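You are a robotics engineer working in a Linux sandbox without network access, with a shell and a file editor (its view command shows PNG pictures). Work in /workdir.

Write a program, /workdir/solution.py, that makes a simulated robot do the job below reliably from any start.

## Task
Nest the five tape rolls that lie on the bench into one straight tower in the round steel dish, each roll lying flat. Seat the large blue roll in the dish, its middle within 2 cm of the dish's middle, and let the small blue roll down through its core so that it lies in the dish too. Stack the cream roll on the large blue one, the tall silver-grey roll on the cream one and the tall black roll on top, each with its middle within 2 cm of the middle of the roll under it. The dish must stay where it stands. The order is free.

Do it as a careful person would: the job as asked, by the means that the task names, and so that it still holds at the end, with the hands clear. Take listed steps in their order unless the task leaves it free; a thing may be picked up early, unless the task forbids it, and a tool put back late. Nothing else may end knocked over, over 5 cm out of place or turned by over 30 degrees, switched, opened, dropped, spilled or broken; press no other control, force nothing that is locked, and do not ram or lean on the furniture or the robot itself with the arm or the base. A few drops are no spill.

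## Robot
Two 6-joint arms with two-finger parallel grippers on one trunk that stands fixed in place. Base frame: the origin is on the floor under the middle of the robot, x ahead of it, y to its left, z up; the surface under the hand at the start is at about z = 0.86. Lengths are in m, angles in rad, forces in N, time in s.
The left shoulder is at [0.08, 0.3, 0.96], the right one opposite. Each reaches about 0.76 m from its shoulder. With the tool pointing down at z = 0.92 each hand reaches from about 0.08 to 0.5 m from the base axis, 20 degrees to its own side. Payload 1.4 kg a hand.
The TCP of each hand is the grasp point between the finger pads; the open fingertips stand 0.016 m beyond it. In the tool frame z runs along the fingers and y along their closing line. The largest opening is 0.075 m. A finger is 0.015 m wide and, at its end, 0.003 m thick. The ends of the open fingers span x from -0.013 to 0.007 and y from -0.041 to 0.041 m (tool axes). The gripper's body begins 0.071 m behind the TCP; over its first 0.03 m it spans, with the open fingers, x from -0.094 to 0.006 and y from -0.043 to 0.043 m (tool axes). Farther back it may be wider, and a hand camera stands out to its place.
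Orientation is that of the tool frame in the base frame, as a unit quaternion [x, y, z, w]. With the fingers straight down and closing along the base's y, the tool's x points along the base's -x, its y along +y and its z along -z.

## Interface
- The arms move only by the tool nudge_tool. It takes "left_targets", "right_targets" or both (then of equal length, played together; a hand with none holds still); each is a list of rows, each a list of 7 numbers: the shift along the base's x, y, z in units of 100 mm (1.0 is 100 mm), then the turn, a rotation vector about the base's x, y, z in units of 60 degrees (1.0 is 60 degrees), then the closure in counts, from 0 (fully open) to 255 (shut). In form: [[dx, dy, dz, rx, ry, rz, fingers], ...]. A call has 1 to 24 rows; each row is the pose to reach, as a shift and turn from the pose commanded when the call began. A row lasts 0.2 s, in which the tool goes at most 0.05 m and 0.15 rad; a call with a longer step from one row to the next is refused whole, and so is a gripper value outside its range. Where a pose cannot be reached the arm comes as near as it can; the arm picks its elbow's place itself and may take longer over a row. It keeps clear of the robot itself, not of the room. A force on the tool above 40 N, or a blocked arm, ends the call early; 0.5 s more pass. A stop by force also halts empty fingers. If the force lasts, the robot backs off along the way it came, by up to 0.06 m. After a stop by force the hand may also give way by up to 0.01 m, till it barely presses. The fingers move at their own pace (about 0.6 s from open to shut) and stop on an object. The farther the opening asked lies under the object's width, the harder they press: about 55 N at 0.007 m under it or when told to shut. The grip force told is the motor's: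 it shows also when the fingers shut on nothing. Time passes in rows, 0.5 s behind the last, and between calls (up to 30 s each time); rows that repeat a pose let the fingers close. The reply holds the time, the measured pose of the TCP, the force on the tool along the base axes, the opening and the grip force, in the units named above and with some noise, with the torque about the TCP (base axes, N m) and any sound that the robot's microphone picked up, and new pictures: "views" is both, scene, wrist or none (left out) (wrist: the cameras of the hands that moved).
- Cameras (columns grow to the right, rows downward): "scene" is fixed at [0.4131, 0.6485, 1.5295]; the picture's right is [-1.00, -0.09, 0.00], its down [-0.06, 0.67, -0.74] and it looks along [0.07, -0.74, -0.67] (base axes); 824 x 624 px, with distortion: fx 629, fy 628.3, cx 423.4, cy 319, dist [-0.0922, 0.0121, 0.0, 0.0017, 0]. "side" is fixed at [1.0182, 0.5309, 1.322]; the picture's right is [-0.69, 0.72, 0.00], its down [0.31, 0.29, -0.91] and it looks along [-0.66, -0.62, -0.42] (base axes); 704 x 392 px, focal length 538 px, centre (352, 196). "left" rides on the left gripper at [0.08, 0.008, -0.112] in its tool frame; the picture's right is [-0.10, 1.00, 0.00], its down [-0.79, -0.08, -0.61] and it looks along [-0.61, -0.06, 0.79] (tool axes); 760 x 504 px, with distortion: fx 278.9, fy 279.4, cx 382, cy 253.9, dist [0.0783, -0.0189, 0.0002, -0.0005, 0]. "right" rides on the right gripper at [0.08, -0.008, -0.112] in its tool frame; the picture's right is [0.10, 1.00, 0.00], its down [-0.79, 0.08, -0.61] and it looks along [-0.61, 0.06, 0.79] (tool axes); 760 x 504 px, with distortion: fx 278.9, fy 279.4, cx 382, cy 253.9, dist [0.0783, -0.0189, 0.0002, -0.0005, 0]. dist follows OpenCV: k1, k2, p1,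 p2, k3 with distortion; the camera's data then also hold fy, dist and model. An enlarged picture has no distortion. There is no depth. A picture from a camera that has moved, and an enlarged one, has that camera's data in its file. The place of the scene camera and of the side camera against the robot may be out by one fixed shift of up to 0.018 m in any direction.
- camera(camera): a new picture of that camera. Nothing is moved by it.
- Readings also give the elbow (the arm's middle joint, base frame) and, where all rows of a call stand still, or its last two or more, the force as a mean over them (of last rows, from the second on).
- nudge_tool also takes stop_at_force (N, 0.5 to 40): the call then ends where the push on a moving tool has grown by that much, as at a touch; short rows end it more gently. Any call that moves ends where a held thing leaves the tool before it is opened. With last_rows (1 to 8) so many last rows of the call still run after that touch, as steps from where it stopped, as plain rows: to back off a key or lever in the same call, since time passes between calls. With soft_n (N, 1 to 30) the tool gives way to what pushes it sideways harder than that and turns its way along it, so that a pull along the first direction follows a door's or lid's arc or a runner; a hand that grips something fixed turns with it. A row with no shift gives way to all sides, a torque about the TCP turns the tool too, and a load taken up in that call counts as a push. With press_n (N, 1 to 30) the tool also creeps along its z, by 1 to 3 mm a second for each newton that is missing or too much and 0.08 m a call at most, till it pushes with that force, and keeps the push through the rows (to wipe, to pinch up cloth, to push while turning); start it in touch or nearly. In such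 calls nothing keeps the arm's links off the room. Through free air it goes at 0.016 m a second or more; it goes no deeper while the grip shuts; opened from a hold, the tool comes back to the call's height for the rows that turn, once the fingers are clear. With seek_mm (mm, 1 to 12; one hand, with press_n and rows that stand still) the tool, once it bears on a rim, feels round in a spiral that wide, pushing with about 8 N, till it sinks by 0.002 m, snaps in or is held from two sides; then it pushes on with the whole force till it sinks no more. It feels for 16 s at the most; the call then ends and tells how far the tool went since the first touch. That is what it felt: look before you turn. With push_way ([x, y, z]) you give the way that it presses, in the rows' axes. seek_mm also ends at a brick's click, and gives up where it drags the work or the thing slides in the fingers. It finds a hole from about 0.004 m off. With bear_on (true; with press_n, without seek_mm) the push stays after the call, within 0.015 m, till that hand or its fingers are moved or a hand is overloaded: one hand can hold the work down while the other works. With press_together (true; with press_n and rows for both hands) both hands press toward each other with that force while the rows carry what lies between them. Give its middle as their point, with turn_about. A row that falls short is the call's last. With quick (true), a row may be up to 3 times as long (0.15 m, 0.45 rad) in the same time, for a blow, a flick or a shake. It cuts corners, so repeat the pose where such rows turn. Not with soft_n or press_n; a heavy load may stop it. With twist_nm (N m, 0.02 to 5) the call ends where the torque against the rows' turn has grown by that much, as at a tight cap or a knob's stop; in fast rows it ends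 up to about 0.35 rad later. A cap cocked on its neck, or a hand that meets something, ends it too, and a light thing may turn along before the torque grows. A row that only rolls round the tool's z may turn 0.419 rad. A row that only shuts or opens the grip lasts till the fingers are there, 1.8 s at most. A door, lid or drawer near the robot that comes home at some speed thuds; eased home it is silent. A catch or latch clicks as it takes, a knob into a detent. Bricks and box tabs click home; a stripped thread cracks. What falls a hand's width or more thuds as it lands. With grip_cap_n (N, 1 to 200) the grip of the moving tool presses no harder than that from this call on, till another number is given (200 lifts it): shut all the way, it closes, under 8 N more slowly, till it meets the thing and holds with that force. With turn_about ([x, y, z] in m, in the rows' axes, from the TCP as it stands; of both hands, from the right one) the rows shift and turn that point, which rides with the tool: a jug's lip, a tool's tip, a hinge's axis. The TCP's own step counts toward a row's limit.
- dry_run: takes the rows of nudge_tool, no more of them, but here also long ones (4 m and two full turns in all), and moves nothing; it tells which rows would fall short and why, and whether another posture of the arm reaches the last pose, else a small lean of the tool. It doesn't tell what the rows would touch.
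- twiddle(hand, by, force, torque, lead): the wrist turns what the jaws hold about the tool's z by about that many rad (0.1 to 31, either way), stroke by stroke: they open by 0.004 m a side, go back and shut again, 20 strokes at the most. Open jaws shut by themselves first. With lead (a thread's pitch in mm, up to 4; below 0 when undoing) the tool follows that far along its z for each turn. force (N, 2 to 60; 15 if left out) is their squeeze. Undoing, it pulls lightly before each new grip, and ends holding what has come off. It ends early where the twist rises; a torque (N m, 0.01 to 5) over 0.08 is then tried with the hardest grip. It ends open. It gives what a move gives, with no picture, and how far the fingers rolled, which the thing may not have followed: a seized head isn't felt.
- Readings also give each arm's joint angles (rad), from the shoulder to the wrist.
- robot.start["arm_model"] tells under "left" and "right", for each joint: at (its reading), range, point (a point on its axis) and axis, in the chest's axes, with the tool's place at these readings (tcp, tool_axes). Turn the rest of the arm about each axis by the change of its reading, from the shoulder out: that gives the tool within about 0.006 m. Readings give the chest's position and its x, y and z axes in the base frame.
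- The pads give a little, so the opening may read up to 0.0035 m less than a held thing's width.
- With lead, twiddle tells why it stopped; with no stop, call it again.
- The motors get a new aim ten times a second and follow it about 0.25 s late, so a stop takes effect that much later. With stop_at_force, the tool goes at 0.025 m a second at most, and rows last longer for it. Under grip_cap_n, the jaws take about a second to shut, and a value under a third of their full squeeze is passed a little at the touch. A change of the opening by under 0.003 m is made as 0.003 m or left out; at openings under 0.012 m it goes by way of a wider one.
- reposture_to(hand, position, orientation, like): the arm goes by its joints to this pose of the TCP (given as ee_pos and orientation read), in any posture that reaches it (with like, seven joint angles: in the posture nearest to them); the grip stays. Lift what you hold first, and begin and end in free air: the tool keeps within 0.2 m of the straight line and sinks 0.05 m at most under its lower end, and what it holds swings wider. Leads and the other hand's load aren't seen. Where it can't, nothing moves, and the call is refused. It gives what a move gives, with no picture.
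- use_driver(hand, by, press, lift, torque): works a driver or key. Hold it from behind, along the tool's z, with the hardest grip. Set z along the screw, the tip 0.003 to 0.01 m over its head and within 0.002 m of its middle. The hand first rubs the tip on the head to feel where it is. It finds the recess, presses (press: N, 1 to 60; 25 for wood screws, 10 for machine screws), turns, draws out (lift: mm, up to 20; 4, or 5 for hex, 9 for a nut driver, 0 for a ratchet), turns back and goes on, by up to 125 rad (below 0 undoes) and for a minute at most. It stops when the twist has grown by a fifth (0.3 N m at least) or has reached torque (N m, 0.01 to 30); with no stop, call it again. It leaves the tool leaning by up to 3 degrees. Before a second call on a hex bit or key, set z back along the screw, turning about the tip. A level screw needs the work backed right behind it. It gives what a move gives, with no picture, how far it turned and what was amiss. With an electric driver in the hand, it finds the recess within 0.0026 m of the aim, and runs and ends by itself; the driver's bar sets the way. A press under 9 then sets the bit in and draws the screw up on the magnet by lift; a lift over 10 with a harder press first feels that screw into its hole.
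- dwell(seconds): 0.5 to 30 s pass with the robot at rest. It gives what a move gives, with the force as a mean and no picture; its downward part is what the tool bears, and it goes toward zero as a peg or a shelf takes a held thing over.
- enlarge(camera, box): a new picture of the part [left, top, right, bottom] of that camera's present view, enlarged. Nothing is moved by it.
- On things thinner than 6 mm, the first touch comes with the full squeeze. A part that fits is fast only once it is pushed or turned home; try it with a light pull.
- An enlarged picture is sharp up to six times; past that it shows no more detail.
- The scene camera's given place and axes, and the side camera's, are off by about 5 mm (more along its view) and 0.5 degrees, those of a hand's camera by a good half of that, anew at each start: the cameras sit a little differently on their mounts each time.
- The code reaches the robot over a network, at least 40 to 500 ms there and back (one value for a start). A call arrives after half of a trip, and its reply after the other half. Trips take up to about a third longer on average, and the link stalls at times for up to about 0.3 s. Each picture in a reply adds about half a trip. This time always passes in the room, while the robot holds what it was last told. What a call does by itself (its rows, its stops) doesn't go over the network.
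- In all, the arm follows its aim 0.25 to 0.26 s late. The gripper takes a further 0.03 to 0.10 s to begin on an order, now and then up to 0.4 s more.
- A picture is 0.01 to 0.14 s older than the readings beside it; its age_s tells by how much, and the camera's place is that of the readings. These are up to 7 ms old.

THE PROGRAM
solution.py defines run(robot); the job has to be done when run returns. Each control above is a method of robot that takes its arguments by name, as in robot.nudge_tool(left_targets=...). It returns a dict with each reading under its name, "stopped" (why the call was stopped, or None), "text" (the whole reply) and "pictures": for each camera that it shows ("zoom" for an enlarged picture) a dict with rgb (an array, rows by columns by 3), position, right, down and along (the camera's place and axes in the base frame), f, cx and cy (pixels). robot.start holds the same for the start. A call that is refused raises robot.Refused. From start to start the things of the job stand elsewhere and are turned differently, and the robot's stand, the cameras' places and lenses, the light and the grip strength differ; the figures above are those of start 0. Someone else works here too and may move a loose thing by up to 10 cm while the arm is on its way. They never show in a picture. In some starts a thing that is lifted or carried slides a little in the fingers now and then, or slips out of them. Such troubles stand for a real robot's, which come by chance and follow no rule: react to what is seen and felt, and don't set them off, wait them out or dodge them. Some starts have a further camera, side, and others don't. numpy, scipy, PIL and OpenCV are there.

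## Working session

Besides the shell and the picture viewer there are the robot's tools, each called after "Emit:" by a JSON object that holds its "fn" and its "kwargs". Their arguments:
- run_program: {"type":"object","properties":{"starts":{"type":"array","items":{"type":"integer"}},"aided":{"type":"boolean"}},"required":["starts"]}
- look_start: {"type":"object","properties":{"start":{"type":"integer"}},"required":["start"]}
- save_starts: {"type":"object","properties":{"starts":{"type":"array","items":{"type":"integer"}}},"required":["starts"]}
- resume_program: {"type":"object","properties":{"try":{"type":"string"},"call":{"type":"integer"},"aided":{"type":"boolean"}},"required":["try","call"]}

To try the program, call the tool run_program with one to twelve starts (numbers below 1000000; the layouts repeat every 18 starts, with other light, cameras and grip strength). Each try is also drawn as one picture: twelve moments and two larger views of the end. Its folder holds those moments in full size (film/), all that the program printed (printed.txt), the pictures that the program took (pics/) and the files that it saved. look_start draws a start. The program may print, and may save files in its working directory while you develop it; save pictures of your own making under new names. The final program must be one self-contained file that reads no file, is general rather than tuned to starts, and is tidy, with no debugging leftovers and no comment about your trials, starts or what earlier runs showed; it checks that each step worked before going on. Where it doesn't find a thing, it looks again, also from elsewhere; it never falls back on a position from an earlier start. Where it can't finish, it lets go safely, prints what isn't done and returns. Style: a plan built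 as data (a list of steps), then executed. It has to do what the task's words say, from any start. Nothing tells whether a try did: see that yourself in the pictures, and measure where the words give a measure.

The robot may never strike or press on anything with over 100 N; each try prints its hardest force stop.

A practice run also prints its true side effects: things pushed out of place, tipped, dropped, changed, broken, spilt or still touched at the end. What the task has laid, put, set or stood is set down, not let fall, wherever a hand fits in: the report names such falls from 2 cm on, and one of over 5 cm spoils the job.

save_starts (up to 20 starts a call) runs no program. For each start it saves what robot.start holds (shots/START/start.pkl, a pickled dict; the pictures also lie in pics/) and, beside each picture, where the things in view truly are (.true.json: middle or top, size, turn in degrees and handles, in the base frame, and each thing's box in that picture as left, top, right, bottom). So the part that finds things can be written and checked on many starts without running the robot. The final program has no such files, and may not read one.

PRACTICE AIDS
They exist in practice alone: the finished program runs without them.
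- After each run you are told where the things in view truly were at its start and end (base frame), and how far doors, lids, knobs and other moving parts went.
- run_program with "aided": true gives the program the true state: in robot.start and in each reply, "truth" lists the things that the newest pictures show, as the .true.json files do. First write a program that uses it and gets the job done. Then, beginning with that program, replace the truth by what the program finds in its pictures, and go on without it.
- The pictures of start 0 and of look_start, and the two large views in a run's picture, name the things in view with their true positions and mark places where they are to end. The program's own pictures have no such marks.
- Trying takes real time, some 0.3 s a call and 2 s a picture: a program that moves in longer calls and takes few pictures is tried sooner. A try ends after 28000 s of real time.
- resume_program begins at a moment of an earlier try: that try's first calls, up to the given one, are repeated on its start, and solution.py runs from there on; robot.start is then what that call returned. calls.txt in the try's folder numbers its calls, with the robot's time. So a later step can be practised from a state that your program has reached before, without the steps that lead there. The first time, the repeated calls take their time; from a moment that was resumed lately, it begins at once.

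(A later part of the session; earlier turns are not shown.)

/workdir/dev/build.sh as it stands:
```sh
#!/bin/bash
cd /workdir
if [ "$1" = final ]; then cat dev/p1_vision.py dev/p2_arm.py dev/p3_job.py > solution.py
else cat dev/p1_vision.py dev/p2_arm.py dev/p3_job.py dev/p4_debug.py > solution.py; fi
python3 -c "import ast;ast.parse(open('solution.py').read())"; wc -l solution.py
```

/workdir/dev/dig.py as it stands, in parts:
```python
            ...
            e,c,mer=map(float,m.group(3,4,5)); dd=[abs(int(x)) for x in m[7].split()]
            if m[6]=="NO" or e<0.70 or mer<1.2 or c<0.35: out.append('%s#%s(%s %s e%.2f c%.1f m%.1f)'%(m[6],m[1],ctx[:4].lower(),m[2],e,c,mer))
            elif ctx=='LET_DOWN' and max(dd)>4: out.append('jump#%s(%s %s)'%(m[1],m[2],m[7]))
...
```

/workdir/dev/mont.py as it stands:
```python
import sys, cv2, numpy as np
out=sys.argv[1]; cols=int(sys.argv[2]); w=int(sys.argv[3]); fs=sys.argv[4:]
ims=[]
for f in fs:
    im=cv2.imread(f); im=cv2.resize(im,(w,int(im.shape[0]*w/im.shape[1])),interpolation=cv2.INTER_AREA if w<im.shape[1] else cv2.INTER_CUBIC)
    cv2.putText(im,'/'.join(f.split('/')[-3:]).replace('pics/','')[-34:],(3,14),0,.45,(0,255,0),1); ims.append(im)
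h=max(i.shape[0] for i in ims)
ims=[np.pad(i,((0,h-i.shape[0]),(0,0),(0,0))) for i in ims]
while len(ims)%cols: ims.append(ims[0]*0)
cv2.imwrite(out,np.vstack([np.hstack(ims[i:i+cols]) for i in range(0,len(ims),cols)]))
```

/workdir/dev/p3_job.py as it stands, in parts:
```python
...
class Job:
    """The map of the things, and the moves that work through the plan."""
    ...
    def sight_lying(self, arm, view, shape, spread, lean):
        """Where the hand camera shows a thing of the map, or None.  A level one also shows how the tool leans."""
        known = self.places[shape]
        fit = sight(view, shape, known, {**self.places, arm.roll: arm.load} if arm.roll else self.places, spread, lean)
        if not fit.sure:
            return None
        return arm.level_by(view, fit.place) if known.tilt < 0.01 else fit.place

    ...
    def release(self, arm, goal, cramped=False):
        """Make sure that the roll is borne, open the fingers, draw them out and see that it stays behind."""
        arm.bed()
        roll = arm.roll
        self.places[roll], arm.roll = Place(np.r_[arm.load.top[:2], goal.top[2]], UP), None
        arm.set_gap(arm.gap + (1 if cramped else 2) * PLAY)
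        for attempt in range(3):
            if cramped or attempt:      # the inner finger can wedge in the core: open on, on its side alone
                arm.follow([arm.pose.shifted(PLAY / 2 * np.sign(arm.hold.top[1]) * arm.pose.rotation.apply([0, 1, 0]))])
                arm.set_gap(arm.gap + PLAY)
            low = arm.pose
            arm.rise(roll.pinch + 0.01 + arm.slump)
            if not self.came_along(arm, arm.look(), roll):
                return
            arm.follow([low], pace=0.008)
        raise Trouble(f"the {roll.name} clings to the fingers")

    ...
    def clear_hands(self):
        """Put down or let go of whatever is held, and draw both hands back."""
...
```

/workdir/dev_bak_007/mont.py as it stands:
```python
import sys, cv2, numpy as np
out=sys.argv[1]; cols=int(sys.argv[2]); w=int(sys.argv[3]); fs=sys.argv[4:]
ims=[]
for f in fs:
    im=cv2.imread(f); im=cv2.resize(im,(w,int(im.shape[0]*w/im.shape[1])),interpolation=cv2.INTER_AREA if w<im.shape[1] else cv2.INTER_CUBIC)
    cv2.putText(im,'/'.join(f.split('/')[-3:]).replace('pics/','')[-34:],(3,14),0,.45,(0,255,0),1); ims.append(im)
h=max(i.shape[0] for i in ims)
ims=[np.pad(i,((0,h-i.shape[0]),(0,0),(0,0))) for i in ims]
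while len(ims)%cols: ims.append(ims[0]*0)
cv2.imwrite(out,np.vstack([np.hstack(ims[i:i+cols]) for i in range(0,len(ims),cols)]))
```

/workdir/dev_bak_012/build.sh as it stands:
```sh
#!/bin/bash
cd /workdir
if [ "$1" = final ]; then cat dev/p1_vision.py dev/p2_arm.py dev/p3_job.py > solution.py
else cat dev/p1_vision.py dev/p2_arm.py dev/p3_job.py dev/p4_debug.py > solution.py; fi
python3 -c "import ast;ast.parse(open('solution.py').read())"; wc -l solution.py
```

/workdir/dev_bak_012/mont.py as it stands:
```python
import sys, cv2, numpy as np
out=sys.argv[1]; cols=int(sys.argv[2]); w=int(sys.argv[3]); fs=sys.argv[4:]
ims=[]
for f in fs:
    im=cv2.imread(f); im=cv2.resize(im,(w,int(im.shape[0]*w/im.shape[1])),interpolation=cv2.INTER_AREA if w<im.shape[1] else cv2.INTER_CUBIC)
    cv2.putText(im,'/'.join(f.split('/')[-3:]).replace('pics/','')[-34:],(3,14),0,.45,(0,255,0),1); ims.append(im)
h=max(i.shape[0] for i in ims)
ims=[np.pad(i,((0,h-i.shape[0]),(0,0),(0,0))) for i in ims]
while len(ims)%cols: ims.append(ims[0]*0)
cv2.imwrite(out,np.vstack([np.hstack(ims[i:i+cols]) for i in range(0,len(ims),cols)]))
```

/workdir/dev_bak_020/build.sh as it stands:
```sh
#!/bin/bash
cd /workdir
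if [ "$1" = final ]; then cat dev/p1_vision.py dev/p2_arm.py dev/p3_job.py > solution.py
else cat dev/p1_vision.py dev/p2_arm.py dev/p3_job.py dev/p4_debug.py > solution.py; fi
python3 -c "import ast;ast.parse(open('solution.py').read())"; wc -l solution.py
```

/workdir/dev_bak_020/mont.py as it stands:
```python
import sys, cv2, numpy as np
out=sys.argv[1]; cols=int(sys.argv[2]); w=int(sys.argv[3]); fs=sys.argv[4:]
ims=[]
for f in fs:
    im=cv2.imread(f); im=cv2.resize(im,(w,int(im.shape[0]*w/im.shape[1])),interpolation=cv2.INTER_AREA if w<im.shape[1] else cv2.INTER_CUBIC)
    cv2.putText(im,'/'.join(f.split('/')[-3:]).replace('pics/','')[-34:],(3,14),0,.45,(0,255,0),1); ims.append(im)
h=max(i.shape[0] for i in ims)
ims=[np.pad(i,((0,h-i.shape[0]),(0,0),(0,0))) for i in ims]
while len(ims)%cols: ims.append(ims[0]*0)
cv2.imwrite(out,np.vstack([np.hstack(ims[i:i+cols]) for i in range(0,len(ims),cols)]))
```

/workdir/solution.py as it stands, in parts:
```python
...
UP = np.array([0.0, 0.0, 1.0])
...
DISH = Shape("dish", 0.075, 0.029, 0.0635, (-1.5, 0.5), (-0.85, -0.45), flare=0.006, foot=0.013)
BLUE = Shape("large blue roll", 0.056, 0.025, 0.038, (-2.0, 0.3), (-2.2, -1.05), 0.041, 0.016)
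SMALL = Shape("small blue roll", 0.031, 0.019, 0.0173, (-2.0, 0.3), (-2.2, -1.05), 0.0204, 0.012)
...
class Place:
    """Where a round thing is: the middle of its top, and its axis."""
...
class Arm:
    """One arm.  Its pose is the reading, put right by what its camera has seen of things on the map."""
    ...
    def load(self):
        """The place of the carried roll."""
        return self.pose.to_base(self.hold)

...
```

Emit:
{"fn": "run_program", "kwargs": {"starts": [40,42,43,44,45,46,47,48], "aided": true}}

```text
start 40: the program ran to its end; ended at 342 s after 165 calls; force stops 0; side effects: none; picture: runs/023_start40/film.png
truly, at the start (base frame, m): masking tape middle [0.36, -0.114, 0.872], turned 160.0 degrees; screw dish middle [0.44, 0.05, 0.881], turned -90.0 degrees; insulating tape middle [0.553, -0.097, 0.869], turned -160.0 degrees; masking tape middle [0.415, 0.254, 0.872], turned -17.0 degrees; duct tape middle [0.457, 0.416, 0.884], turned 171.0 degrees; duct tape middle [0.568, -0.252, 0.884], turned -127.0 degrees; sponge middle [0.61, 0.38, 0.876]; drive pulley middle [0.6, 0.185, 0.867], turned -90.0 degrees; brass gear middle [0.63, 0.24, 0.866], turned -90.0 degrees; nylon pinion middle [0.66, 0.175, 0.866], turned -90.0 degrees; 3 x 10 mm flange screw middle [0.635, -0.123, 0.863], turned 41.0 degrees; stripped tape transport middle [0.615, 0.1, 0.868], turned -87.0 degrees; 3 x 8 mm tapping screw middle [0.644, -0.13, 0.862], turned -37.0 degrees; push rivet middle [0.624, -0.094, 0.863], turned -37.0 degrees; 2.5 x 4 mm tapping screw middle [0.631, -0.099, 0.863], turned -90.0 degrees; 3 x 8 mm tapping screw middle [0.617, -0.084, 0.862], turned 15.0 degrees
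truly, at the end (base frame, m): masking tape middle [0.435, 0.054, 0.886], turned 168.0 degrees; screw dish middle [0.439, 0.051, 0.881], turned -91.0 degrees; insulating tape middle [0.44, 0.051, 0.883], turned -144.0 degrees; masking tape middle [0.433, 0.053, 0.911], turned -85.0 degrees; duct tape middle [0.433, 0.05, 0.948], turned 123.0 degrees; duct tape middle [0.426, 0.046, 0.996], turned -54.0 degrees; drive pulley middle [0.6, 0.185, 0.867], turned -90.0 degrees; sponge middle [0.61, 0.38, 0.876]; brass gear middle [0.63, 0.24, 0.866], turned -90.0 degrees; felt oil applicator middle [0.38, -0.66, 0.886], turned -90.0 degrees; wire basket middle [0.435, 0.64, 0.897], turned -90.0 degrees; drip tray middle [0.435, 0.64, 0.868], turned -90.0 degrees; stripped tape transport middle [0.615, 0.1, 0.868], turned -87.0 degrees; 3 x 10 mm flange screw middle [0.635, -0.123, 0.863], turned 41.0 degrees; nylon pinion middle [0.66, 0.175, 0.866], turned -90.0 degrees; push rivet middle [0.624, -0.094, 0.863], turned -37.0 degrees
truly, parts that move: input selector turns from -55 (shut) to 55 (open) degrees: -55 at the start, -55 to -55 on the way, -55 at the end; bath start key slides from 0 (shut) to 2 (open) mm: -0 at the start, -0 to -0 on the way, -0 at the end; bath timer turns from -45 (shut) to 45 (open) degrees: 0 at the start, 0 to 0 on the way, 0 at the end; bath lid turns from 0 (shut) to 100 (open) degrees: -0 at the start, -0 to -0 on the way, -0 at the end
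The tower stands in the dish.

start 42: the program ran to its end; ended at 475 s after 234 calls; force stops 0; side effects: none; picture: runs/023_start42/film.png
truly, at the start (base frame, m): masking tape middle [0.448, -0.143, 0.872], turned 174.0 degrees; screw dish middle [0.511, 0.123, 0.881], turned 5.0 degrees; insulating tape middle [0.496, -0.026, 0.869], turned -171.0 degrees; masking tape middle [0.455, 0.336, 0.872], turned 141.0 degrees; duct tape middle [0.61, 0.38, 0.884], turned -90.0 degrees; duct tape middle [0.605, -0.323, 0.884], turned -129.0 degrees; felt oil applicator middle [0.48, -0.61, 0.886], turned -90.0 degrees; input selector middle [0.725, -0.47, 0.891], turned to -55.0 degrees (shut -55.0, open 55.0); flat screwdriver middle [0.675, -0.58, 0.875], turned -87.0 degrees; drive pulley middle [0.7, 0.235, 0.867], turned -90.0 degrees; tin of oiled felt middle [0.58, -0.655, 0.866], turned -90.0 degrees; volume knob middle [0.725, -0.535, 0.891], turned to -135.0 degrees (shut -135.0, open 135.0); 3 x 10 mm flange screw middle [0.735, -0.073, 0.863], turned 41.0 degrees; 3 x 8 mm tapping screw middle [0.744, -0.08, 0.862], turned -37.0 degrees; push rivet middle [0.724, -0.044, 0.863], turned -37.0 degrees; 3 x 8 mm tapping screw middle [0.717, -0.034, 0.862], turned 15.0 degrees
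truly, at the end (base frame, m): masking tape middle [0.513, 0.121, 0.886], turned -158.0 degrees; screw dish middle [0.511, 0.123, 0.881], turned 5.0 degrees; insulating tape middle [0.515, 0.124, 0.883], turned -146.0 degrees; masking tape middle [0.512, 0.117, 0.911], turned 126.0 degrees; duct tape middle [0.509, 0.113, 0.948], turned -126.0 degrees; duct tape middle [0.508, 0.114, 0.996], turned -71.0 degrees; felt oil applicator middle [0.48, -0.61, 0.886], turned -90.0 degrees
truly, parts that move: input selector turns from -55 (shut) to 55 (open) degrees: -55 at the start, -55 to -55 on the way, -55 at the end; volume knob turns from -135 (shut) to 135 (open) degrees: -135 at the start, -135 to -135 on the way, -135 at the end; bath start key slides from 0 (shut) to 2 (open) mm: -0 at the start, -0 to -0 on the way, -0 at the end; bath timer turns from -45 (shut) to 45 (open) degrees: 0 at the start, 0 to 0 on the way, 0 at the end; bath lid turns from 0 (shut) to 100 (open) degrees: -0 at the start, -0 to -0 on the way, -0 at the end; dryer door turns from 0 (shut) to 110 (open) degrees: 0 at the start, 0 to 0 on the way, 0 at the end; outer nylon roller turns from 0 (shut) to 360 (open) degrees: 0 at the start, 0 to 0 on the way, 0 at the end; test key slides from 0 (shut) to 2 (open) mm: -0 at the start, -0 to -0 on the way, -0 at the end
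Setback: the small blue roll isn't where it was.
Setback: the small blue roll isn't where it was.
Setback: the left arm was stopped: stopped in row 6 (left hand): the held thing left the tool; the commanded pose is now the measured one.
The tower stands in the dish.

start 43: the program ran to its end; ended at 399 s after 164 calls; force stops 0; side effects: none; picture: runs/023_start43/film.png
truly, at the start (base frame, m): masking tape middle [0.484, -0.289, 0.872], turned 14.0 degrees; screw dish middle [0.497, -0.024, 0.881], turned -84.0 degrees; insulating tape middle [0.595, -0.153, 0.869], turned -2.0 degrees; masking tape middle [0.471, 0.188, 0.872], turned 122.0 degrees; duct tape middle [0.526, 0.374, 0.884], turned -69.0 degrees; duct tape middle [0.674, -0.29, 0.884], turned -32.0 degrees; felt oil applicator middle [0.48, -0.71, 0.886], turned -90.0 degrees; sponge middle [0.71, 0.33, 0.876]; wire basket middle [0.535, 0.59, 0.897], turned -90.0 degrees; drip tray middle [0.535, 0.59, 0.868], turned -90.0 degrees; tin of oiled felt middle [0.58, -0.755, 0.866], turned -90.0 degrees; drive pulley middle [0.7, 0.135, 0.867], turned -90.0 degrees; brass gear middle [0.73, 0.19, 0.866], turned -90.0 degrees; flat screwdriver middle [0.675, -0.68, 0.875], turned -87.0 degrees; bath start key middle [0.698, 0.515, 0.901], slid to -0.0 (shut 0.0, open 0.002); input selector middle [0.725, -0.57, 0.891], turned to -55.0 degrees (shut -55.0, open 55.0)
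truly, at the end (base frame, m): masking tape middle [0.498, -0.027, 0.886], turned 45.0 degrees; screw dish middle [0.497, -0.024, 0.881], turned -84.0 degrees; insulating tape middle [0.496, -0.021, 0.883], turned 12.0 degrees; masking tape middle [0.499, -0.029, 0.911], turned 115.0 degrees; duct tape middle [0.5, -0.03, 0.948], turned -111.0 degrees; duct tape middle [0.496, -0.027, 0.996], turned -19.0 degrees; wire basket middle [0.535, 0.59, 0.897], turned -90.0 degrees; drip tray middle [0.535, 0.59, 0.868], turned -90.0 degrees
truly, parts that move: bath start key slides from 0 (shut) to 2 (open) mm: -0 at the start, -0 to -0 on the way, -0 at the end; input selector turns from -55 (shut) to 55 (open) degrees: -55 at the start, -55 to -55 on the way, -55 at the end; vice screw bar turns from 0 (shut) to 200 (open) degrees: 0 at the start, 0 to 0 on the way, 0 at the end; vice jaw slides from 0 (shut) to 80 (open) mm: 0 at the start, 0 to 0 on the way, 0 at the end; volume knob turns from -135 (shut) to 135 (open) degrees: -135 at the start, -135 to -135 on the way, -135 at the end; bath timer turns from -45 (shut) to 45 (open) degrees: 0 at the start, 0 to 0 on the way, 0 at the end; bath lid turns from 0 (shut) to 100 (open) degrees: -0 at the start, -0 to -0 on the way, -0 at the end
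The tower stands in the dish.

start 44: the program ran to its end; ended at 354 s after 169 calls; force stops 0; side effects: none; picture: runs/023_start44/film.png
truly, at the start (base frame, m): masking tape middle [0.455, -0.183, 0.872], turned -180.0 degrees; screw dish middle [0.513, -0.001, 0.881], turned -47.0 degrees; insulating tape middle [0.623, -0.195, 0.869], turned -124.0 degrees; masking tape middle [0.468, 0.207, 0.872], turned -175.0 degrees; duct tape middle [0.503, 0.357, 0.884], turned 23.0 degrees; duct tape middle [0.642, -0.431, 0.884], turned 85.0 degrees; sponge middle [0.71, 0.33, 0.876]; wire basket middle [0.535, 0.59, 0.897], turned -90.0 degrees; drip tray middle [0.535, 0.59, 0.868], turned -90.0 degrees; drive pulley middle [0.7, 0.135, 0.867], turned -90.0 degrees; brass gear middle [0.73, 0.19, 0.866], turned -90.0 degrees; 3 x 10 mm flange screw middle [0.735, -0.173, 0.863], turned 41.0 degrees; 3 x 8 mm tapping screw middle [0.717, -0.134, 0.862], turned 15.0 degrees; push rivet middle [0.724, -0.144, 0.863], turned -37.0 degrees; 3 x 8 mm tapping screw middle [0.702, -0.105, 0.862], turned -12.0 degrees; 3 x 8 mm flange screw middle [0.724, -0.132, 0.863], turned 158.0 degrees
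truly, at the end (base frame, m): masking tape middle [0.511, 0.001, 0.886], turned -168.0 degrees; screw dish middle [0.513, -0.001, 0.881], turned -47.0 degrees; insulating tape middle [0.513, -0.002, 0.883], turned -121.0 degrees; masking tape middle [0.511, 0.0, 0.911], turned 151.0 degrees; duct tape middle [0.51, -0.001, 0.948], turned -5.0 degrees; duct tape middle [0.506, -0.004, 0.996], turned 129.0 degrees; wire basket middle [0.535, 0.59, 0.897], turned -90.0 degrees; drip tray middle [0.535, 0.59, 0.868], turned -90.0 degrees
truly, parts that move: bath start key slides from 0 (shut) to 2 (open) mm: -0 at the start, -0 to -0 on the way, -0 at the end; bath timer turns from -45 (shut) to 45 (open) degrees: 0 at the start, 0 to 0 on the way, 0 at the end; bath lid turns from 0 (shut) to 100 (open) degrees: -0 at the start, -0 to -0 on the way, -0 at the end; input selector turns from -55 (shut) to 55 (open) degrees: -55 at the start, -55 to -55 on the way, -55 at the end; test key slides from 0 (shut) to 2 (open) mm: -0 at the start, -0 to -0 on the way, -0 at the end; outer nylon roller turns from 0 (shut) to 360 (open) degrees: 0 at the start, 0 to 0 on the way, 0 at the end
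The tower stands in the dish.

start 45: the program ran to its end; ended at 328 s after 162 calls; force stops 0; side effects: none; picture: runs/023_start45/film.png
truly, at the start (base frame, m): masking tape middle [0.395, -0.149, 0.872], turned 174.0 degrees; screw dish middle [0.495, 0.034, 0.881], turned 86.0 degrees; insulating tape middle [0.546, -0.22, 0.869], turned 146.0 degrees; masking tape middle [0.473, 0.23, 0.872], turned -89.0 degrees; duct tape middle [0.48, 0.38, 0.884], turned 127.0 degrees; duct tape middle [0.597, -0.354, 0.884], turned 59.0 degrees; push rivet middle [0.674, -0.094, 0.863], turned -37.0 degrees; 3 x 8 mm tapping screw middle [0.667, -0.084, 0.862], turned 15.0 degrees; 3 x 8 mm flange screw middle [0.674, -0.082, 0.863], turned 158.0 degrees; input selector middle [0.675, -0.52, 0.891], turned to -55.0 degrees (shut -55.0, open 55.0); 3 x 8 mm tapping screw middle [0.652, -0.055, 0.862], turned -12.0 degrees; 3 x 4 mm tapping screw middle [0.672, -0.071, 0.863], turned -90.0 degrees; 2.5 x 8 mm tapping screw middle [0.686, -0.09, 0.863], turned -49.0 degrees; felt oil applicator middle [0.43, -0.66, 0.886], turned -90.0 degrees; drive pulley middle [0.65, 0.185, 0.867], turned -90.0 degrees; sponge middle [0.66, 0.38, 0.876]
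truly, at the end (base frame, m): masking tape middle [0.492, 0.037, 0.886], turned 172.0 degrees; screw dish middle [0.495, 0.035, 0.881], turned 86.0 degrees; insulating tape middle [0.499, 0.034, 0.883], turned -179.0 degrees; masking tape middle [0.488, 0.035, 0.911], turned -89.0 degrees; duct tape middle [0.49, 0.033, 0.948], turned 84.0 degrees; duct tape middle [0.49, 0.036, 0.996], turned 105.0 degrees; felt oil applicator middle [0.43, -0.66, 0.886], turned -90.0 degrees; wire basket middle [0.485, 0.64, 0.897], turned -90.0 degrees; sponge middle [0.66, 0.38, 0.876]; drip tray middle [0.485, 0.64, 0.868], turned -90.0 degrees; drive pulley middle [0.65, 0.185, 0.867], turned -90.0 degrees; brass gear middle [0.68, 0.24, 0.866], turned -90.0 degrees
truly, parts that move: input selector turns from -55 (shut) to 55 (open) degrees: -55 at the start, -55 to -55 on the way, -55 at the end; bath start key slides from 0 (shut) to 2 (open) mm: -0 at the start, -0 to -0 on the way, -0 at the end; bath timer turns from -45 (shut) to 45 (open) degrees: 0 at the start, 0 to 0 on the way, 0 at the end; bath lid turns from 0 (shut) to 100 (open) degrees: -0 at the start, -0 to -0 on the way, -0 at the end; outer nylon roller turns from 0 (shut) to 360 (open) degrees: 0 at the start, 0 to 0 on the way, 0 at the end; test key slides from 0 (shut) to 2 (open) mm: -0 at the start, -0 to -0 on the way, -0 at the end
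The tower stands in the dish.

start 46: the program ran to its end; ended at 405 s after 180 calls; force stops 0; side effects: none; picture: runs/023_start46/film.png
truly, at the start (base frame, m): masking tape middle [0.486, -0.16, 0.872], turned -157.0 degrees; screw dish middle [0.543, 0.119, 0.881], turned 166.0 degrees; insulating tape middle [0.635, -0.096, 0.869], turned 23.0 degrees; masking tape middle [0.449, 0.285, 0.872], turned 10.0 degrees; duct tape middle [0.586, 0.444, 0.884], turned 79.0 degrees; duct tape middle [0.677, -0.234, 0.884], turned -80.0 degrees; input selector middle [0.725, -0.47, 0.891], turned to -55.0 degrees (shut -55.0, open 55.0); flat screwdriver middle [0.675, -0.58, 0.875], turned -87.0 degrees; drive pulley middle [0.7, 0.235, 0.867], turned -90.0 degrees; volume knob middle [0.725, -0.535, 0.891], turned to -135.0 degrees (shut -135.0, open 135.0); 3 x 10 mm flange screw middle [0.735, -0.073, 0.863], turned 41.0 degrees; push rivet middle [0.724, -0.044, 0.863], turned -37.0 degrees; 3 x 8 mm tapping screw middle [0.717, -0.034, 0.862], turned 15.0 degrees; sponge middle [0.71, 0.43, 0.876]; brass gear middle [0.73, 0.29, 0.866], turned -90.0 degrees; 3 x 8 mm flange screw middle [0.724, -0.032, 0.863], turned 158.0 degrees
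truly, at the end (base frame, m): masking tape middle [0.541, 0.117, 0.886], turned -146.0 degrees; screw dish middle [0.543, 0.119, 0.881], turned 166.0 degrees; insulating tape middle [0.547, 0.114, 0.883], turned 38.0 degrees; masking tape middle [0.542, 0.113, 0.911], turned -22.0 degrees; duct tape middle [0.543, 0.111, 0.948], turned 57.0 degrees; duct tape middle [0.548, 0.111, 0.996], turned -65.0 degrees; felt oil applicator middle [0.48, -0.61, 0.886], turned -90.0 degrees
truly, parts that move: input selector turns from -55 (shut) to 55 (open) degrees: -55 at the start, -55 to -55 on the way, -55 at the end; volume knob turns from -135 (shut) to 135 (open) degrees: -135 at the start, -135 to -135 on the way, -135 at the end; bath start key slides from 0 (shut) to 2 (open) mm: -0 at the start, -0 to -0 on the way, -0 at the end; bath timer turns from -45 (shut) to 45 (open) degrees: 0 at the start, 0 to 0 on the way, 0 at the end; bath lid turns from 0 (shut) to 100 (open) degrees: -0 at the start, -0 to -0 on the way, -0 at the end
Setback: the right arm was stopped: stopped in row 11 (right hand): the held thing left the tool; the commanded pose is now the measured one.
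The tower stands in the dish.

start 47: the program ran to its end; ended at 363 s after 162 calls; force stops 0; side effects: none; picture: runs/023_start47/film.png
truly, at the start (base frame, m): masking tape middle [0.476, -0.229, 0.872], turned -84.0 degrees; screw dish middle [0.529, -0.044, 0.881], turned -158.0 degrees; insulating tape middle [0.667, -0.257, 0.869], turned 119.0 degrees; masking tape middle [0.455, 0.174, 0.872], turned -118.0 degrees; duct tape middle [0.61, 0.28, 0.884], turned -90.0 degrees; duct tape middle [0.587, -0.385, 0.884], turned 104.0 degrees; sponge middle [0.71, 0.33, 0.876]; wire basket middle [0.535, 0.59, 0.897], turned -90.0 degrees; drip tray middle [0.535, 0.59, 0.868], turned -90.0 degrees; drive pulley middle [0.7, 0.135, 0.867], turned -90.0 degrees; brass gear middle [0.73, 0.19, 0.866], turned -90.0 degrees; 3 x 10 mm flange screw middle [0.735, -0.173, 0.863], turned 41.0 degrees; 3 x 8 mm tapping screw middle [0.717, -0.134, 0.862], turned 15.0 degrees; 3 x 8 mm tapping screw middle [0.702, -0.105, 0.862], turned -12.0 degrees; push rivet middle [0.724, -0.144, 0.863], turned -37.0 degrees; 3 x 8 mm flange screw middle [0.724, -0.132, 0.863], turned 158.0 degrees
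truly, at the end (base frame, m): masking tape middle [0.53, -0.05, 0.886], turned -62.0 degrees; screw dish middle [0.529, -0.045, 0.881], turned -157.0 degrees; insulating tape middle [0.531, -0.043, 0.883], turned 148.0 degrees; masking tape middle [0.529, -0.05, 0.911], turned -113.0 degrees; duct tape middle [0.527, -0.053, 0.948], turned -133.0 degrees; duct tape middle [0.525, -0.051, 0.996], turned 142.0 degrees; wire basket middle [0.535, 0.59, 0.897], turned -90.0 degrees; drip tray middle [0.535, 0.59, 0.868], turned -90.0 degrees
truly, parts that move: bath start key slides from 0 (shut) to 2 (open) mm: -0 at the start, -0 to -0 on the way, -0 at the end; bath lid turns from 0 (shut) to 100 (open) degrees: -0 at the start, -0 to -0 on the way, -0 at the end; bath timer turns from -45 (shut) to 45 (open) degrees: 0 at the start, 0 to 0 on the way, 0 at the end
The tower stands in the dish.

start 48: the program ran to its end; ended at 341 s after 171 calls; force stops 0; side effects: none; picture: runs/023_start48/film.png
truly, at the start (base frame, m): masking tape middle [0.471, -0.117, 0.872], turned -9.0 degrees; screw dish middle [0.422, 0.072, 0.881], turned -99.0 degrees; insulating tape middle [0.62, -0.166, 0.869], turned 57.0 degrees; masking tape middle [0.419, 0.242, 0.872], turned -78.0 degrees; duct tape middle [0.508, 0.453, 0.884], turned 146.0 degrees; duct tape middle [0.581, -0.288, 0.884], turned -84.0 degrees; sponge middle [0.66, 0.38, 0.876]; drive pulley middle [0.65, 0.185, 0.867], turned -90.0 degrees; brass gear middle [0.68, 0.24, 0.866], turned -90.0 degrees; stripped tape transport middle [0.665, 0.1, 0.868], turned -87.0 degrees; nylon pinion middle [0.71, 0.175, 0.866], turned -90.0 degrees; 3 x 10 mm flange screw middle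 [0.685, -0.123, 0.863], turned 41.0 degrees; 3 x 8 mm tapping screw middle [0.694, -0.13, 0.862], turned -37.0 degrees; push rivet middle [0.674, -0.094, 0.863], turned -37.0 degrees; 3 x 8 mm tapping screw middle [0.667, -0.084, 0.862], turned 15.0 degrees; 2.5 x 4 mm tapping screw middle [0.674, -0.09, 0.863], turned -90.0 degrees
truly, at the end (base frame, m): masking tape middle [0.417, 0.076, 0.886], turned 8.0 degrees; screw dish middle [0.422, 0.072, 0.881], turned -100.0 degrees; insulating tape middle [0.424, 0.077, 0.883], turned 88.0 degrees; masking tape middle [0.414, 0.075, 0.911], turned -60.0 degrees; duct tape middle [0.417, 0.073, 0.948], turned 87.0 degrees; duct tape middle [0.417, 0.073, 0.996], turned -22.0 degrees; felt oil applicator middle [0.43, -0.66, 0.886], turned -90.0 degrees; drive pulley middle [0.65, 0.185, 0.867], turned -90.0 degrees; sponge middle [0.66, 0.38, 0.876]; wire basket middle [0.485, 0.64, 0.897], turned -90.0 degrees; drip tray middle [0.485, 0.64, 0.868], turned -90.0 degrees
truly, parts that move: input selector turns from -55 (shut) to 55 (open) degrees: -55 at the start, -55 to -55 on the way, -55 at the end; bath start key slides from 0 (shut) to 2 (open) mm: -0 at the start, -0 to -0 on the way, -0 at the end; bath lid turns from 0 (shut) to 100 (open) degrees: -0 at the start, -0 to -0 on the way, -0 at the end; bath timer turns from -45 (shut) to 45 (open) degrees: 0 at the start, 0 to 0 on the way, 0 at the end
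The tower stands in the dish.
```

```bash
cd /workdir; grep -c "CLINGS" runs/023_*/log.txt | tr '\n' ' '; echo; for f in runs/023_*/log.txt; do grep -A2 CAME_ALONG $f | grep "fit#" | awk '{print $3,$4,$7}' | tr '\n' '|'; echo; done; python3 - <<'E'
s=open('/workdir/dev/dig.py').read()
s=s.replace('if m[6]=="NO" or','if ctx=="CAME_ALONG": pass\n            elif m[6]=="NO" or')
open('/workdir/dev/dig.py','w').write(s)
E
python3 dev/dig.py '023_*' | cut -c1-1100
```

```text
runs/023_start40/log.txt:0 runs/023_start42/log.txt:0 runs/023_start43/log.txt:0 runs/023_start44/log.txt:0 runs/023_start45/log.txt:0 runs/023_start46/log.txt:0 runs/023_start47/log.txt:0 runs/023_start48/log.txt:0 
large e0.00 NO|small e0.46 NO|cream e0.00 NO|silve e0.45 NO|black e0.00 NO|
large e0.61 NO|small e0.00 NO|cream e0.00 NO|silve e0.00 NO|black e0.00 NO|black e0.00 NO|
large e0.00 NO|small e0.57 NO|cream e0.00 NO|silve e0.52 NO|black e0.62 NO|
large e0.00 NO|small e0.52 NO|cream e0.00 NO|silve e0.00 NO|black e0.00 NO|
large e0.51 NO|small e0.48 NO|cream e0.00 NO|silve e0.00 NO|black e0.66 NO|
large e0.69 OK|large* e0.93 OK|small e0.46 NO|cream e0.00 NO|silve e0.00 NO|black e0.62 NO|
large e0.00 NO|small e0.72 OK|small* e0.86 OK|cream e0.00 NO|silve e0.53 NO|black e0.51 NO|
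large e0.49 NO|small e0.58 NO|cream e0.00 NO|silve e0.00 NO|black e0.00 NO|
023_start40 | 11 large r30 jump#15(dish -1 -5 0) | 46 small r30 NO#49(surv black e0.00 c0.0 m-0.0) | 84 cream l30 | 112 silve l30 OK#82(surv dish* e0.94 c0.5 m1.1) | 139 black r35
023_start42 | 11 large l35 | 47 small l30 OK#31(pick small e0.68 c0.7 m2.3) NO#32(pick small e0.61 c0.6 m1.2) !!53 the small blue roll isn't where it was | 63 small l30 NO#41(pick small e0.67 c0.7 m2.0) !!68 the small blue roll isn't where it was | 78 small l25 jump#59(small 0 -0 9) jump#62(small -1 1 10) jump#65(small -0 -0 10) | 113 cream l30 | 139 silve l30 | 165 black r30 | 193 black l35 !!201 the left arm was stopped: stopped in row 6 (left hand): the held thing | 209 black l30
023_start43 | 11 large r30 | 47 small r30 | 79 cream l35 | 108 silve l40 | 136 black r45 NO#89(let_ black e0.63 c1.0 m1.5) NO#90(let_ black e0.63 c1.0 m1.5) OK#91(let_ black e0.69 c1.0 m2.0) OK#92(let_ black e0.68 c1.0 m2.0)
023_start44 | 11 large r30 | 49 small r30 jump#36(large* 2 5 1) | 84 cream l30 | 113 silve l35 | 140 black r40
023_start45 | 11 large l30 | 48 small r30 | 83 cream l30 | 110 silve l30 | 135 black r45
023_start46 | 11 large l45 | 48 small r50 | 85 cream l30 | 111 silve l30 | 137 black r45 !!147 the right arm was stopped: stopped in row 11 (right hand): the held th | 154 black l50
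023_start47 | 11 large r30 | 46 small r45 | 79 cream l35 | 108 silve l45 | 136 black r40 F17@148
023_start48 | 11 large r30 | 47 small r35 | 84 cream l30 | 115 silve l30 | 143 black r35
```

```bash
cd /workdir; awk '$1>=47 && $1<=105' runs/023_start42/log.txt | grep -v "SURVEY\|CLEAR" | cut -c1-165 | grep -v "fit#[0-9]* \(dish\|silve\|black\|cream\)"; python3 dev/mont.py /tmp/m.png 3 520 runs/023_start42/fits/0{30,31,32,41,59,62}.jpg
```

```text
47   fit#28 small e0.96 c1.0 m7.8 OK d [-3 5 -5] ax [ 0.3 -0.3] err [-3 -1 -5] T[496 -26 878] t0
47    -> {'dish': '[513 117 902]', 'silve': '[613 372 908]', 'black': '[604 -328 908]', 'large': '[514 116 898]', 'cream': '[458 329 885]', 'small': '[497 -31 879]'}
47 ROUTE small 
47    -> left pitch 30 hold [-2 -23 7] effort [21] to [514 116 892]
47 PICK left small 
48   move l 5 ask [0 0 0] got [-1 2 -1] z987 F3 gap 34.0/140  
49   move l 24 ask [243 -300 -28] got [242 -299 -23] z964 F1 gap 34.0/140  
50   move l 6 ask [0 0 0] got [0 0 -0] z964 F1 gap 34.0/140  
50   fit#29 small e0.90 c1.0 m7.1 OK d [0 -6 0] ax [0.4 0. ] err [1 -11 1] T[496 -26 878] t0
51   move l 7 ask [12 -15 -40] got [11 -13 -41] z922 F6 gap 34.0/140  
51   fit#30 small e0.74 c1.0 m3.9 OK d [0 -1 0] ax [ 0.  -0.3] err [2 -12 1] T[496 -26 878] t0
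52   move l 6 ask [2 -3 -27] got [5 -6 -21] z901 F2 gap 34.0/140  
52   fit#31 small e0.68 c0.7 m2.3 OK d [-1 0 1] ax [ 0.2 -0.2] err [1 -12 1] T[496 -26 878] t0
53   move l 4 ask [-3 2 -4] got [-4 2 -7] z894 F2 gap 34.0/140  
53   fit#32 small e0.61 c0.6 m1.2 NO d [1 -0 -0] ax [ 0.  -0.1] err [2 -13 0] T[496 -26 878] t0
53 TROUBLE the small blue roll isn't where it was
54   move l 9 ask [0 0 70] got [-1 2 63] z957 F5 gap 34.0/140  
55   move l 24 ask [-255 316 26] got [-254 314 25] z983 F2 gap 34.0/140  
56   move l 1 ask [0 0 0] got [0 0 0] z983 F3 gap 34.0/140  
61   fit#36 large* e0.97 c1.0 m6.4 OK d [2 -3 3] ax [ 0.  -0.1] err [3 -8 2] T[513 121 898] t0
63   fit#38 small e0.96 c1.0 m7.8 OK d [-3 11 -5] ax [ 0.2 -0.2] err [-2 -1 -4] T[496 -26 878] t0
63    -> {'dish': '[513 117 902]', 'silve': '[613 372 908]', 'black': '[604 -328 908]', 'large': '[514 116 898]', 'cream': '[458 329 885]', 'small': '[497 -31 879]'}
63 ROUTE small 
63    -> left pitch 30 hold [-2 -23 7] effort [21] to [514 116 892]
63 PICK left small 
64   move l 5 ask [0 0 0] got [-0 0 -0] z982 F4 gap 34.0/140  
65   move l 24 ask [245 -300 -22] got [244 -298 -15] z967 F3 gap 34.0/140  
66   move l 6 ask [0 0 0] got [0 0 0] z967 F2 gap 34.0/140  
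66   fit#39 small e0.91 c1.0 m7.3 OK d [2 -7 -1] ax [-0.4  0.6] err [2 -12 -1] T[496 -26 878] t0
67   move l 8 ask [13 -16 -44] got [13 -16 -44] z923 F2 gap 34.0/140  
67   fit#40 small e0.76 c1.0 m4.4 OK d [-0 -1 1] ax [ 0.2 -0.5] err [2 -12 2] T[496 -26 878] t0
68   move l 6 ask [-0 -1 -27] got [1 -1 -26] z897 F2 gap 34.0/140  
68   fit#41 small e0.67 c0.7 m2.0 NO d [-0 0 1] ax [ 0.3 -0.2] err [2 -12 1] T[496 -26 878] t0
68 TROUBLE the small blue roll isn't where it was
69   move l 9 ask [0 0 70] got [-2 -0 64] z961 F4 gap 34.0/140  
70   move l 24 ask [-257 318 21] got [-258 315 21] z982 F3 gap 34.0/140  
71   move l 1 ask [0 0 0] got [0 0 0] z982 F2 gap 34.0/140  
76   fit#45 large* e0.97 c1.0 m6.4 OK d [2 -3 3] ax [ 0. -0.] err [3 -8 2] T[513 121 898] t0
78   fit#47 small e0.96 c1.0 m7.7 OK d [-4 11 -5] ax [ 0.2 -0.3] err [-2 -1 -4] T[496 -26 878] t0
78    -> {'dish': '[513 117 902]', 'silve': '[613 372 908]', 'black': '[604 -328 908]', 'large': '[514 116 898]', 'cream': '[458 329 885]', 'small': '[497 -31 879]'}
78 ROUTE small 
78    -> left pitch 25 hold [-2 23 7] effort [21] to [514 116 892]
78 PICK left small 
79   move l 5 ask [0 0 0] got [-0 0 -0] z982 F2 gap 34.0/140  
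80   move l 24 ask [221 -337 -21] got [223 -335 -17] z965 F2 gap 34.0/140  
81   move l 1 ask [0 0 0] got [-0 0 0] z965 F3 gap 34.0/140  
82   move l 6 ask [0 0 0] got [0 0 -0] z965 F2 gap 34.0/140  
82   fit#48 small e0.87 c1.0 m6.8 OK d [-0 -7 -1] ax [0.1 0.4] err [1 -13 -0] T[496 -26 878] t0
83   move l 7 ask [7 -15 -41] got [7 -14 -40] z925 F3 gap 34.0/140  
83   fit#49 small e0.79 c1.0 m4.9 OK d [0 -0 0] ax [0.2 0.2] err [1 -13 1] T[496 -26 878] t0
84   move l 6 ask [0 -2 -28] got [0 -2 -29] z896 F2 gap 34.0/140  
84   fit#50 small e0.71 c0.7 m2.6 OK d [-0 -0 0] ax [ 0.3 -0.2] err [1 -13 1] T[496 -26 878] t0
85   move l 5 ask [0 0 0] got [-0 -0 -0] z896 F4 gap 13.8/255  
86   move l 7 ask [0 0 40] got [-1 1 37] z933 F7 gap 13.8/255  
86   fit#51 small e0.88 c0.7 m4.1 OK d [-1 5 0] ax [-0.6 -1.4] err [2 -13 0] T[493 -20 916] t2 hold [0 26 4] [25.5 -1.6]
86 PUT left small
87   move l 9 ask [0 0 40] got [0 -1 41] z974 F7 gap 13.8/255  
88   move l 15 ask [48 201 -0] got [46 198 -11] z963 F5 gap 13.8/255  
89   move l 6 ask [0 0 0] got [0 0 0] z963 F4 gap 13.5/255  
89   fit#52 small e0.79 c0.7 m3.2 OK d [-1 0 0] ax [ 1.7 -1. ] err [3 -7 -0] T[531 176 946] t2 hold [1 26 3] [25.8 -2. ]
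89   fit#53 large* e0.91 c1.0 m5.0 OK d [2 -0 1] ax [-0.6 -0.8] err [4 -6 0] T[513 121 898] t0
89 LET_DOWN left  -0.3848 large
90   move l 10 ask [-17 -52 -0] got [-16 -50 1] z964 F5 gap 13.5/255  
90   fit#54 small e0.77 c0.8 m3.1 OK d [-0 0 1] ax [0.2 1.2] err [-0 -8 -2] T[516 128 947] t0 hold [1 26 2] [25.5 -1.2]
90   fit#55 large* e0.82 c1.0 m3.7 OK d [-2 -3 -0] ax [0.1 0.4] err [-1 -9 -1] T[513 121 898] t0
91   move l 4 ask [-3 -5 -5] got [-3 -6 -5] z959 F1 gap 13.5/255  
91   fit#56 small e0.76 c0.8 m3.1 OK d [1 -0 -1] ax [-0.6 -0.7] err [2 -5 -3] T[514 123 944] t1 hold [0 27 3] [25.5 -1.7]
91   fit#57 large* e0.80 c1.0 m3.5 OK d [-0 -0 -0] ax [0.2 0.1] err [1 -5 -1] T[513 121 898] t0
92   move l 5 ask [-1 0 -13] got [-1 0 -11] z948 F3 gap 13.5/255  
92   fit#58 small e0.72 c0.8 m2.8 OK d [0 -0 -0] ax [-0.4 -0.6] err [3 -5 -3] T[512 123 932] t1
92   fit#59 small e0.73 c0.8 m2.9 OK d [0 -0 9] ax [-0.4 -1. ] err [3 -5 -3] T[512 123 932] t1 hold [0 26 4] [25.5 -1.8]
92   fit#60 large* e0.80 c1.0 m3.2 OK d [0 1 -0] ax [-0.   0.1] err [2 -4 -1] T[513 121 898] t0
93   move l 5 ask [1 1 -13] got [1 -1 -8] z941 F3 gap 13.5/255  
93   fit#61 small e0.72 c0.8 m2.8 OK d [-1 1 0] ax [-0.1  0. ] err [3 -3 -2] T[512 120 924] t1
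93   fit#62 small e0.72 c0.8 m2.8 OK d [-1 1 10] ax [-0.1 -0. ] err [3 -3 -2] T[512 120 924] t1 hold [1 27 3] [25.8 -1.7]
93   fit#63 large* e0.81 c1.0 m3.3 OK d [0 2 -0] ax [0. 0.] err [2 -4 -1] T[513 121 898] t0
94   move l 4 ask [1 3 0] got [-0 3 -2] z939 F3 gap 13.5/255  
94   fit#64 small e0.72 c0.8 m2.7 OK d [-0 -0 0] ax [0.1 0.1] err [2 -6 -1] T[512 123 922] t0
94   fit#65 small e0.71 c0.8 m2.7 OK d [-0 -0 10] ax [0.1 0.5] err [2 -6 -1] T[512 123 922] t0 hold [1 26 3] [25.8 -1.7]
95   move l 5 ask [1 1 -13] got [0 1 -11] z927 F3 gap 13.5/255  
96   move l 5 ask [1 -0 -13] got [2 0 -9] z918 F2 gap 13.5/255  
97   move l 5 ask [-1 -1 -11] got [-0 0 -10] z908 F5 gap 13.5/255  
97 RELEASE left 
98   move l 6 ask [0 0 -8] got [0 -0 -0] z908 F5 gap 13.5/255  
99 TRUE drop1>1 t1>1 n1 slid0
100   move l 5 ask [0 0 0] got [2 -1 0] z909 F3 gap 20.5/185  
101   move l 4 ask [1 3 -0] got [-0 3 -4] z905 F3 gap 20.5/185  
102   move l 5 ask [0 0 0] got [1 -0 -1] z904 F3 gap 27.5/162  
103   move l 9 ask [0 0 43] got [-3 2 27] z932 F3 gap 27.5/162  
104   move l 6 ask [0 0 0] got [0 0 0] z932 F1 gap 27.5/162  
104 CAME_ALONG left  small
104   fit#66 small e0.00 c0.0 m-0.0 NO d [0 0 0] ax [ 0.9 -0.5] err [1 -2 22] T[515 124 892] t0
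104    -> stays
105   move l 9 ask [0 0 70] got [2 -1 78] z1010 F7 gap 27.5/162  
```

View /tmp/m.png

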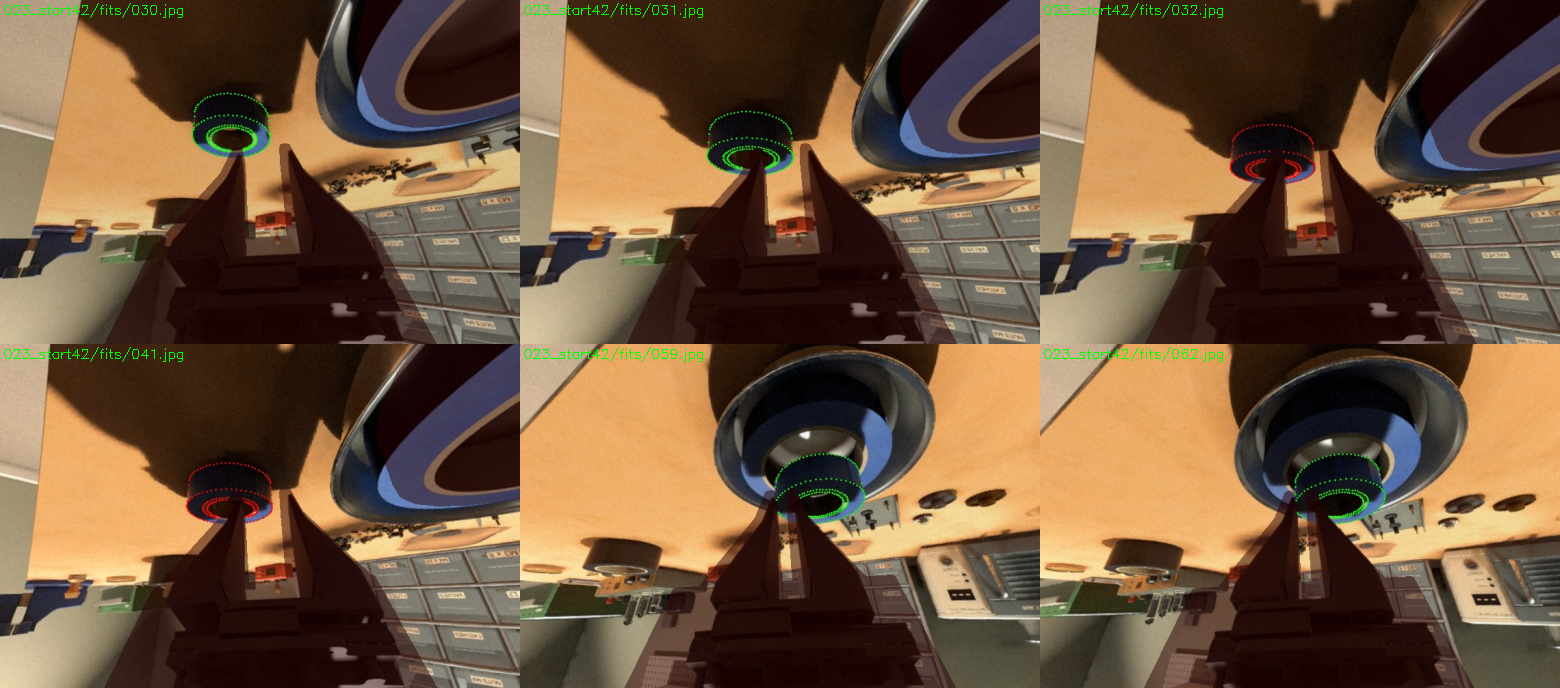

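```bash
cd /workdir; python3 - <<'E'
p='dev/p3_job.py'; s=open(p).read()
old='''        if not fit.sure:
            return None
        return arm.level_by'''
new='''        if not fit.sure:        # in deep shadow, a faint outline just where it is expected bears the map out
            return known if fit.edges > 0.55 and np.linalg.norm(fit.place.top - known.top) < 0.003 else None
        return arm.level_by'''
assert old in s
s=s.replace(old,new); open(p,'w').write(s)
E
dev/build.sh; sed -i 's/if cramped or attempt:/if attempt:/' solution.py; cat >> solution.py <<'E'
def _run(robot):
    job = Job(robot); arm = job.arms[1]; arm.closure = 255; arm.roll = SMALL
    p = np.radians(29.2); arm.hold = Place(np.array([-5, 24, 7]) / 1000, np.array([-np.sin(p), -0.012, -np.cos(p)]))
    arm.bias = arm.load.top - np.array([.436, .049, .892]); arm.aim -= 0.009
    job.places = {DISH: Place(np.array([.44, .05, .902]), UP), BLUE: Place(np.array([.441, .045, .898]), UP)}
    Arm.bed = lambda self: None
    job.release(arm, Place(np.array([.436, .049, .892]), UP), True)
    job.clear_hands()
E
```

```text
1260 solution.py
```

Emit:
{"fn": "resume_program", "kwargs": {"try": "020_start40", "call": 93, "aided": true}}

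```text
start 40: the program ran to its end; ended at 219 s after 10 calls; force stops 0; side effects: none; picture: runs/024_start40/film.png
truly, at the start (base frame, m): masking tape middle [0.36, -0.114, 0.872], turned 160.0 degrees; screw dish middle [0.44, 0.05, 0.881], turned -90.0 degrees; insulating tape middle [0.553, -0.097, 0.869], turned -160.0 degrees; masking tape middle [0.415, 0.254, 0.872], turned -17.0 degrees; duct tape middle [0.457, 0.416, 0.884], turned 171.0 degrees; duct tape middle [0.568, -0.252, 0.884], turned -127.0 degrees; sponge middle [0.61, 0.38, 0.876]; drive pulley middle [0.6, 0.185, 0.867], turned -90.0 degrees; brass gear middle [0.63, 0.24, 0.866], turned -90.0 degrees; nylon pinion middle [0.66, 0.175, 0.866], turned -90.0 degrees; 3 x 10 mm flange screw middle [0.635, -0.123, 0.863], turned 41.0 degrees; stripped tape transport middle [0.615, 0.1, 0.868], turned -87.0 degrees; 3 x 8 mm tapping screw middle [0.644, -0.13, 0.862], turned -37.0 degrees; push rivet middle [0.624, -0.094, 0.863], turned -37.0 degrees; 2.5 x 4 mm tapping screw middle [0.631, -0.099, 0.863], turned -90.0 degrees; 3 x 8 mm tapping screw middle [0.617, -0.084, 0.862], turned 15.0 degrees
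truly, at the end (base frame, m): masking tape middle [0.442, 0.045, 0.886], turned -172.0 degrees; screw dish middle [0.44, 0.05, 0.881], turned -90.0 degrees; insulating tape middle [0.443, 0.05, 0.883], turned -137.0 degrees; masking tape middle [0.415, 0.254, 0.872], turned -17.0 degrees; duct tape middle [0.457, 0.416, 0.884], turned 171.0 degrees; duct tape middle [0.568, -0.252, 0.884], turned -127.0 degrees; drive pulley middle [0.6, 0.185, 0.867], turned -90.0 degrees; sponge middle [0.61, 0.38, 0.876]; brass gear middle [0.63, 0.24, 0.866], turned -90.0 degrees; felt oil applicator middle [0.38, -0.66, 0.886], turned -90.0 degrees; wire basket middle [0.435, 0.64, 0.897], turned -90.0 degrees; drip tray middle [0.435, 0.64, 0.868], turned -90.0 degrees; stripped tape transport middle [0.615, 0.1, 0.868], turned -87.0 degrees; 3 x 10 mm flange screw middle [0.635, -0.123, 0.863], turned 41.0 degrees; nylon pinion middle [0.66, 0.175, 0.866], turned -90.0 degrees; push rivet middle [0.624, -0.094, 0.863], turned -37.0 degrees
```

```bash
cd /workdir; cut -c1-160 runs/024_start40/log.txt
```

```text
0 RELEASE right  
1   move r 5 ask [0 0 0] got [0 0 0] z902 F3 gap 21.2/183  
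2   move r 9 ask [0 0 43] got [-2 -2 27] z929 F3 gap 21.2/183  
3   move r 6 ask [0 0 0] got [0 0 0] z929 F3 gap 21.2/183  
3 CAME_ALONG right  small
3   fit#1 small e0.84 c0.9 m3.7 OK d [-2 3 0] ax [-2.8  0.3] err [-3 -0 -1] T[435 50 920] t1
3   fit#2 small* e0.00 c0.0 m-0.0 NO d [0 0 0] ax [0. 0.] err [1 -1 -28] T[435 50 920] t1
3    -> CLINGS
4   move r 7 ask [2 2 -27] got [4 3 -21] z908 F3 gap 21.2/183  
5   move r 4 ask [-2 3 -0] got [-2 1 -1] z906 F4 gap 21.2/183  
6   move r 5 ask [0 0 0] got [-0 0 0] z906 F1 gap 28.1/159  
7   move r 9 ask [0 0 32] got [-0 -1 25] z932 F3 gap 28.1/159  
8   move r 6 ask [0 0 0] got [0 0 0] z932 F3 gap 28.1/159  
8 CAME_ALONG right  small
8   fit#3 small e0.50 c1.0 m0.6 NO d [-4 2 -10] ax [ 6.4 17.2] err [-12 3 19] T[443 50 892] t0
8    -> stays
8 CLEAR_HANDS
9   move r 9 ask [0 0 70] got [1 1 83] z1015 F7 gap 28.1/159  
10   move r 24 ask [-197 -329 -40] got [-194 -327 -43] z972 F3 gap 28.1/159  
```

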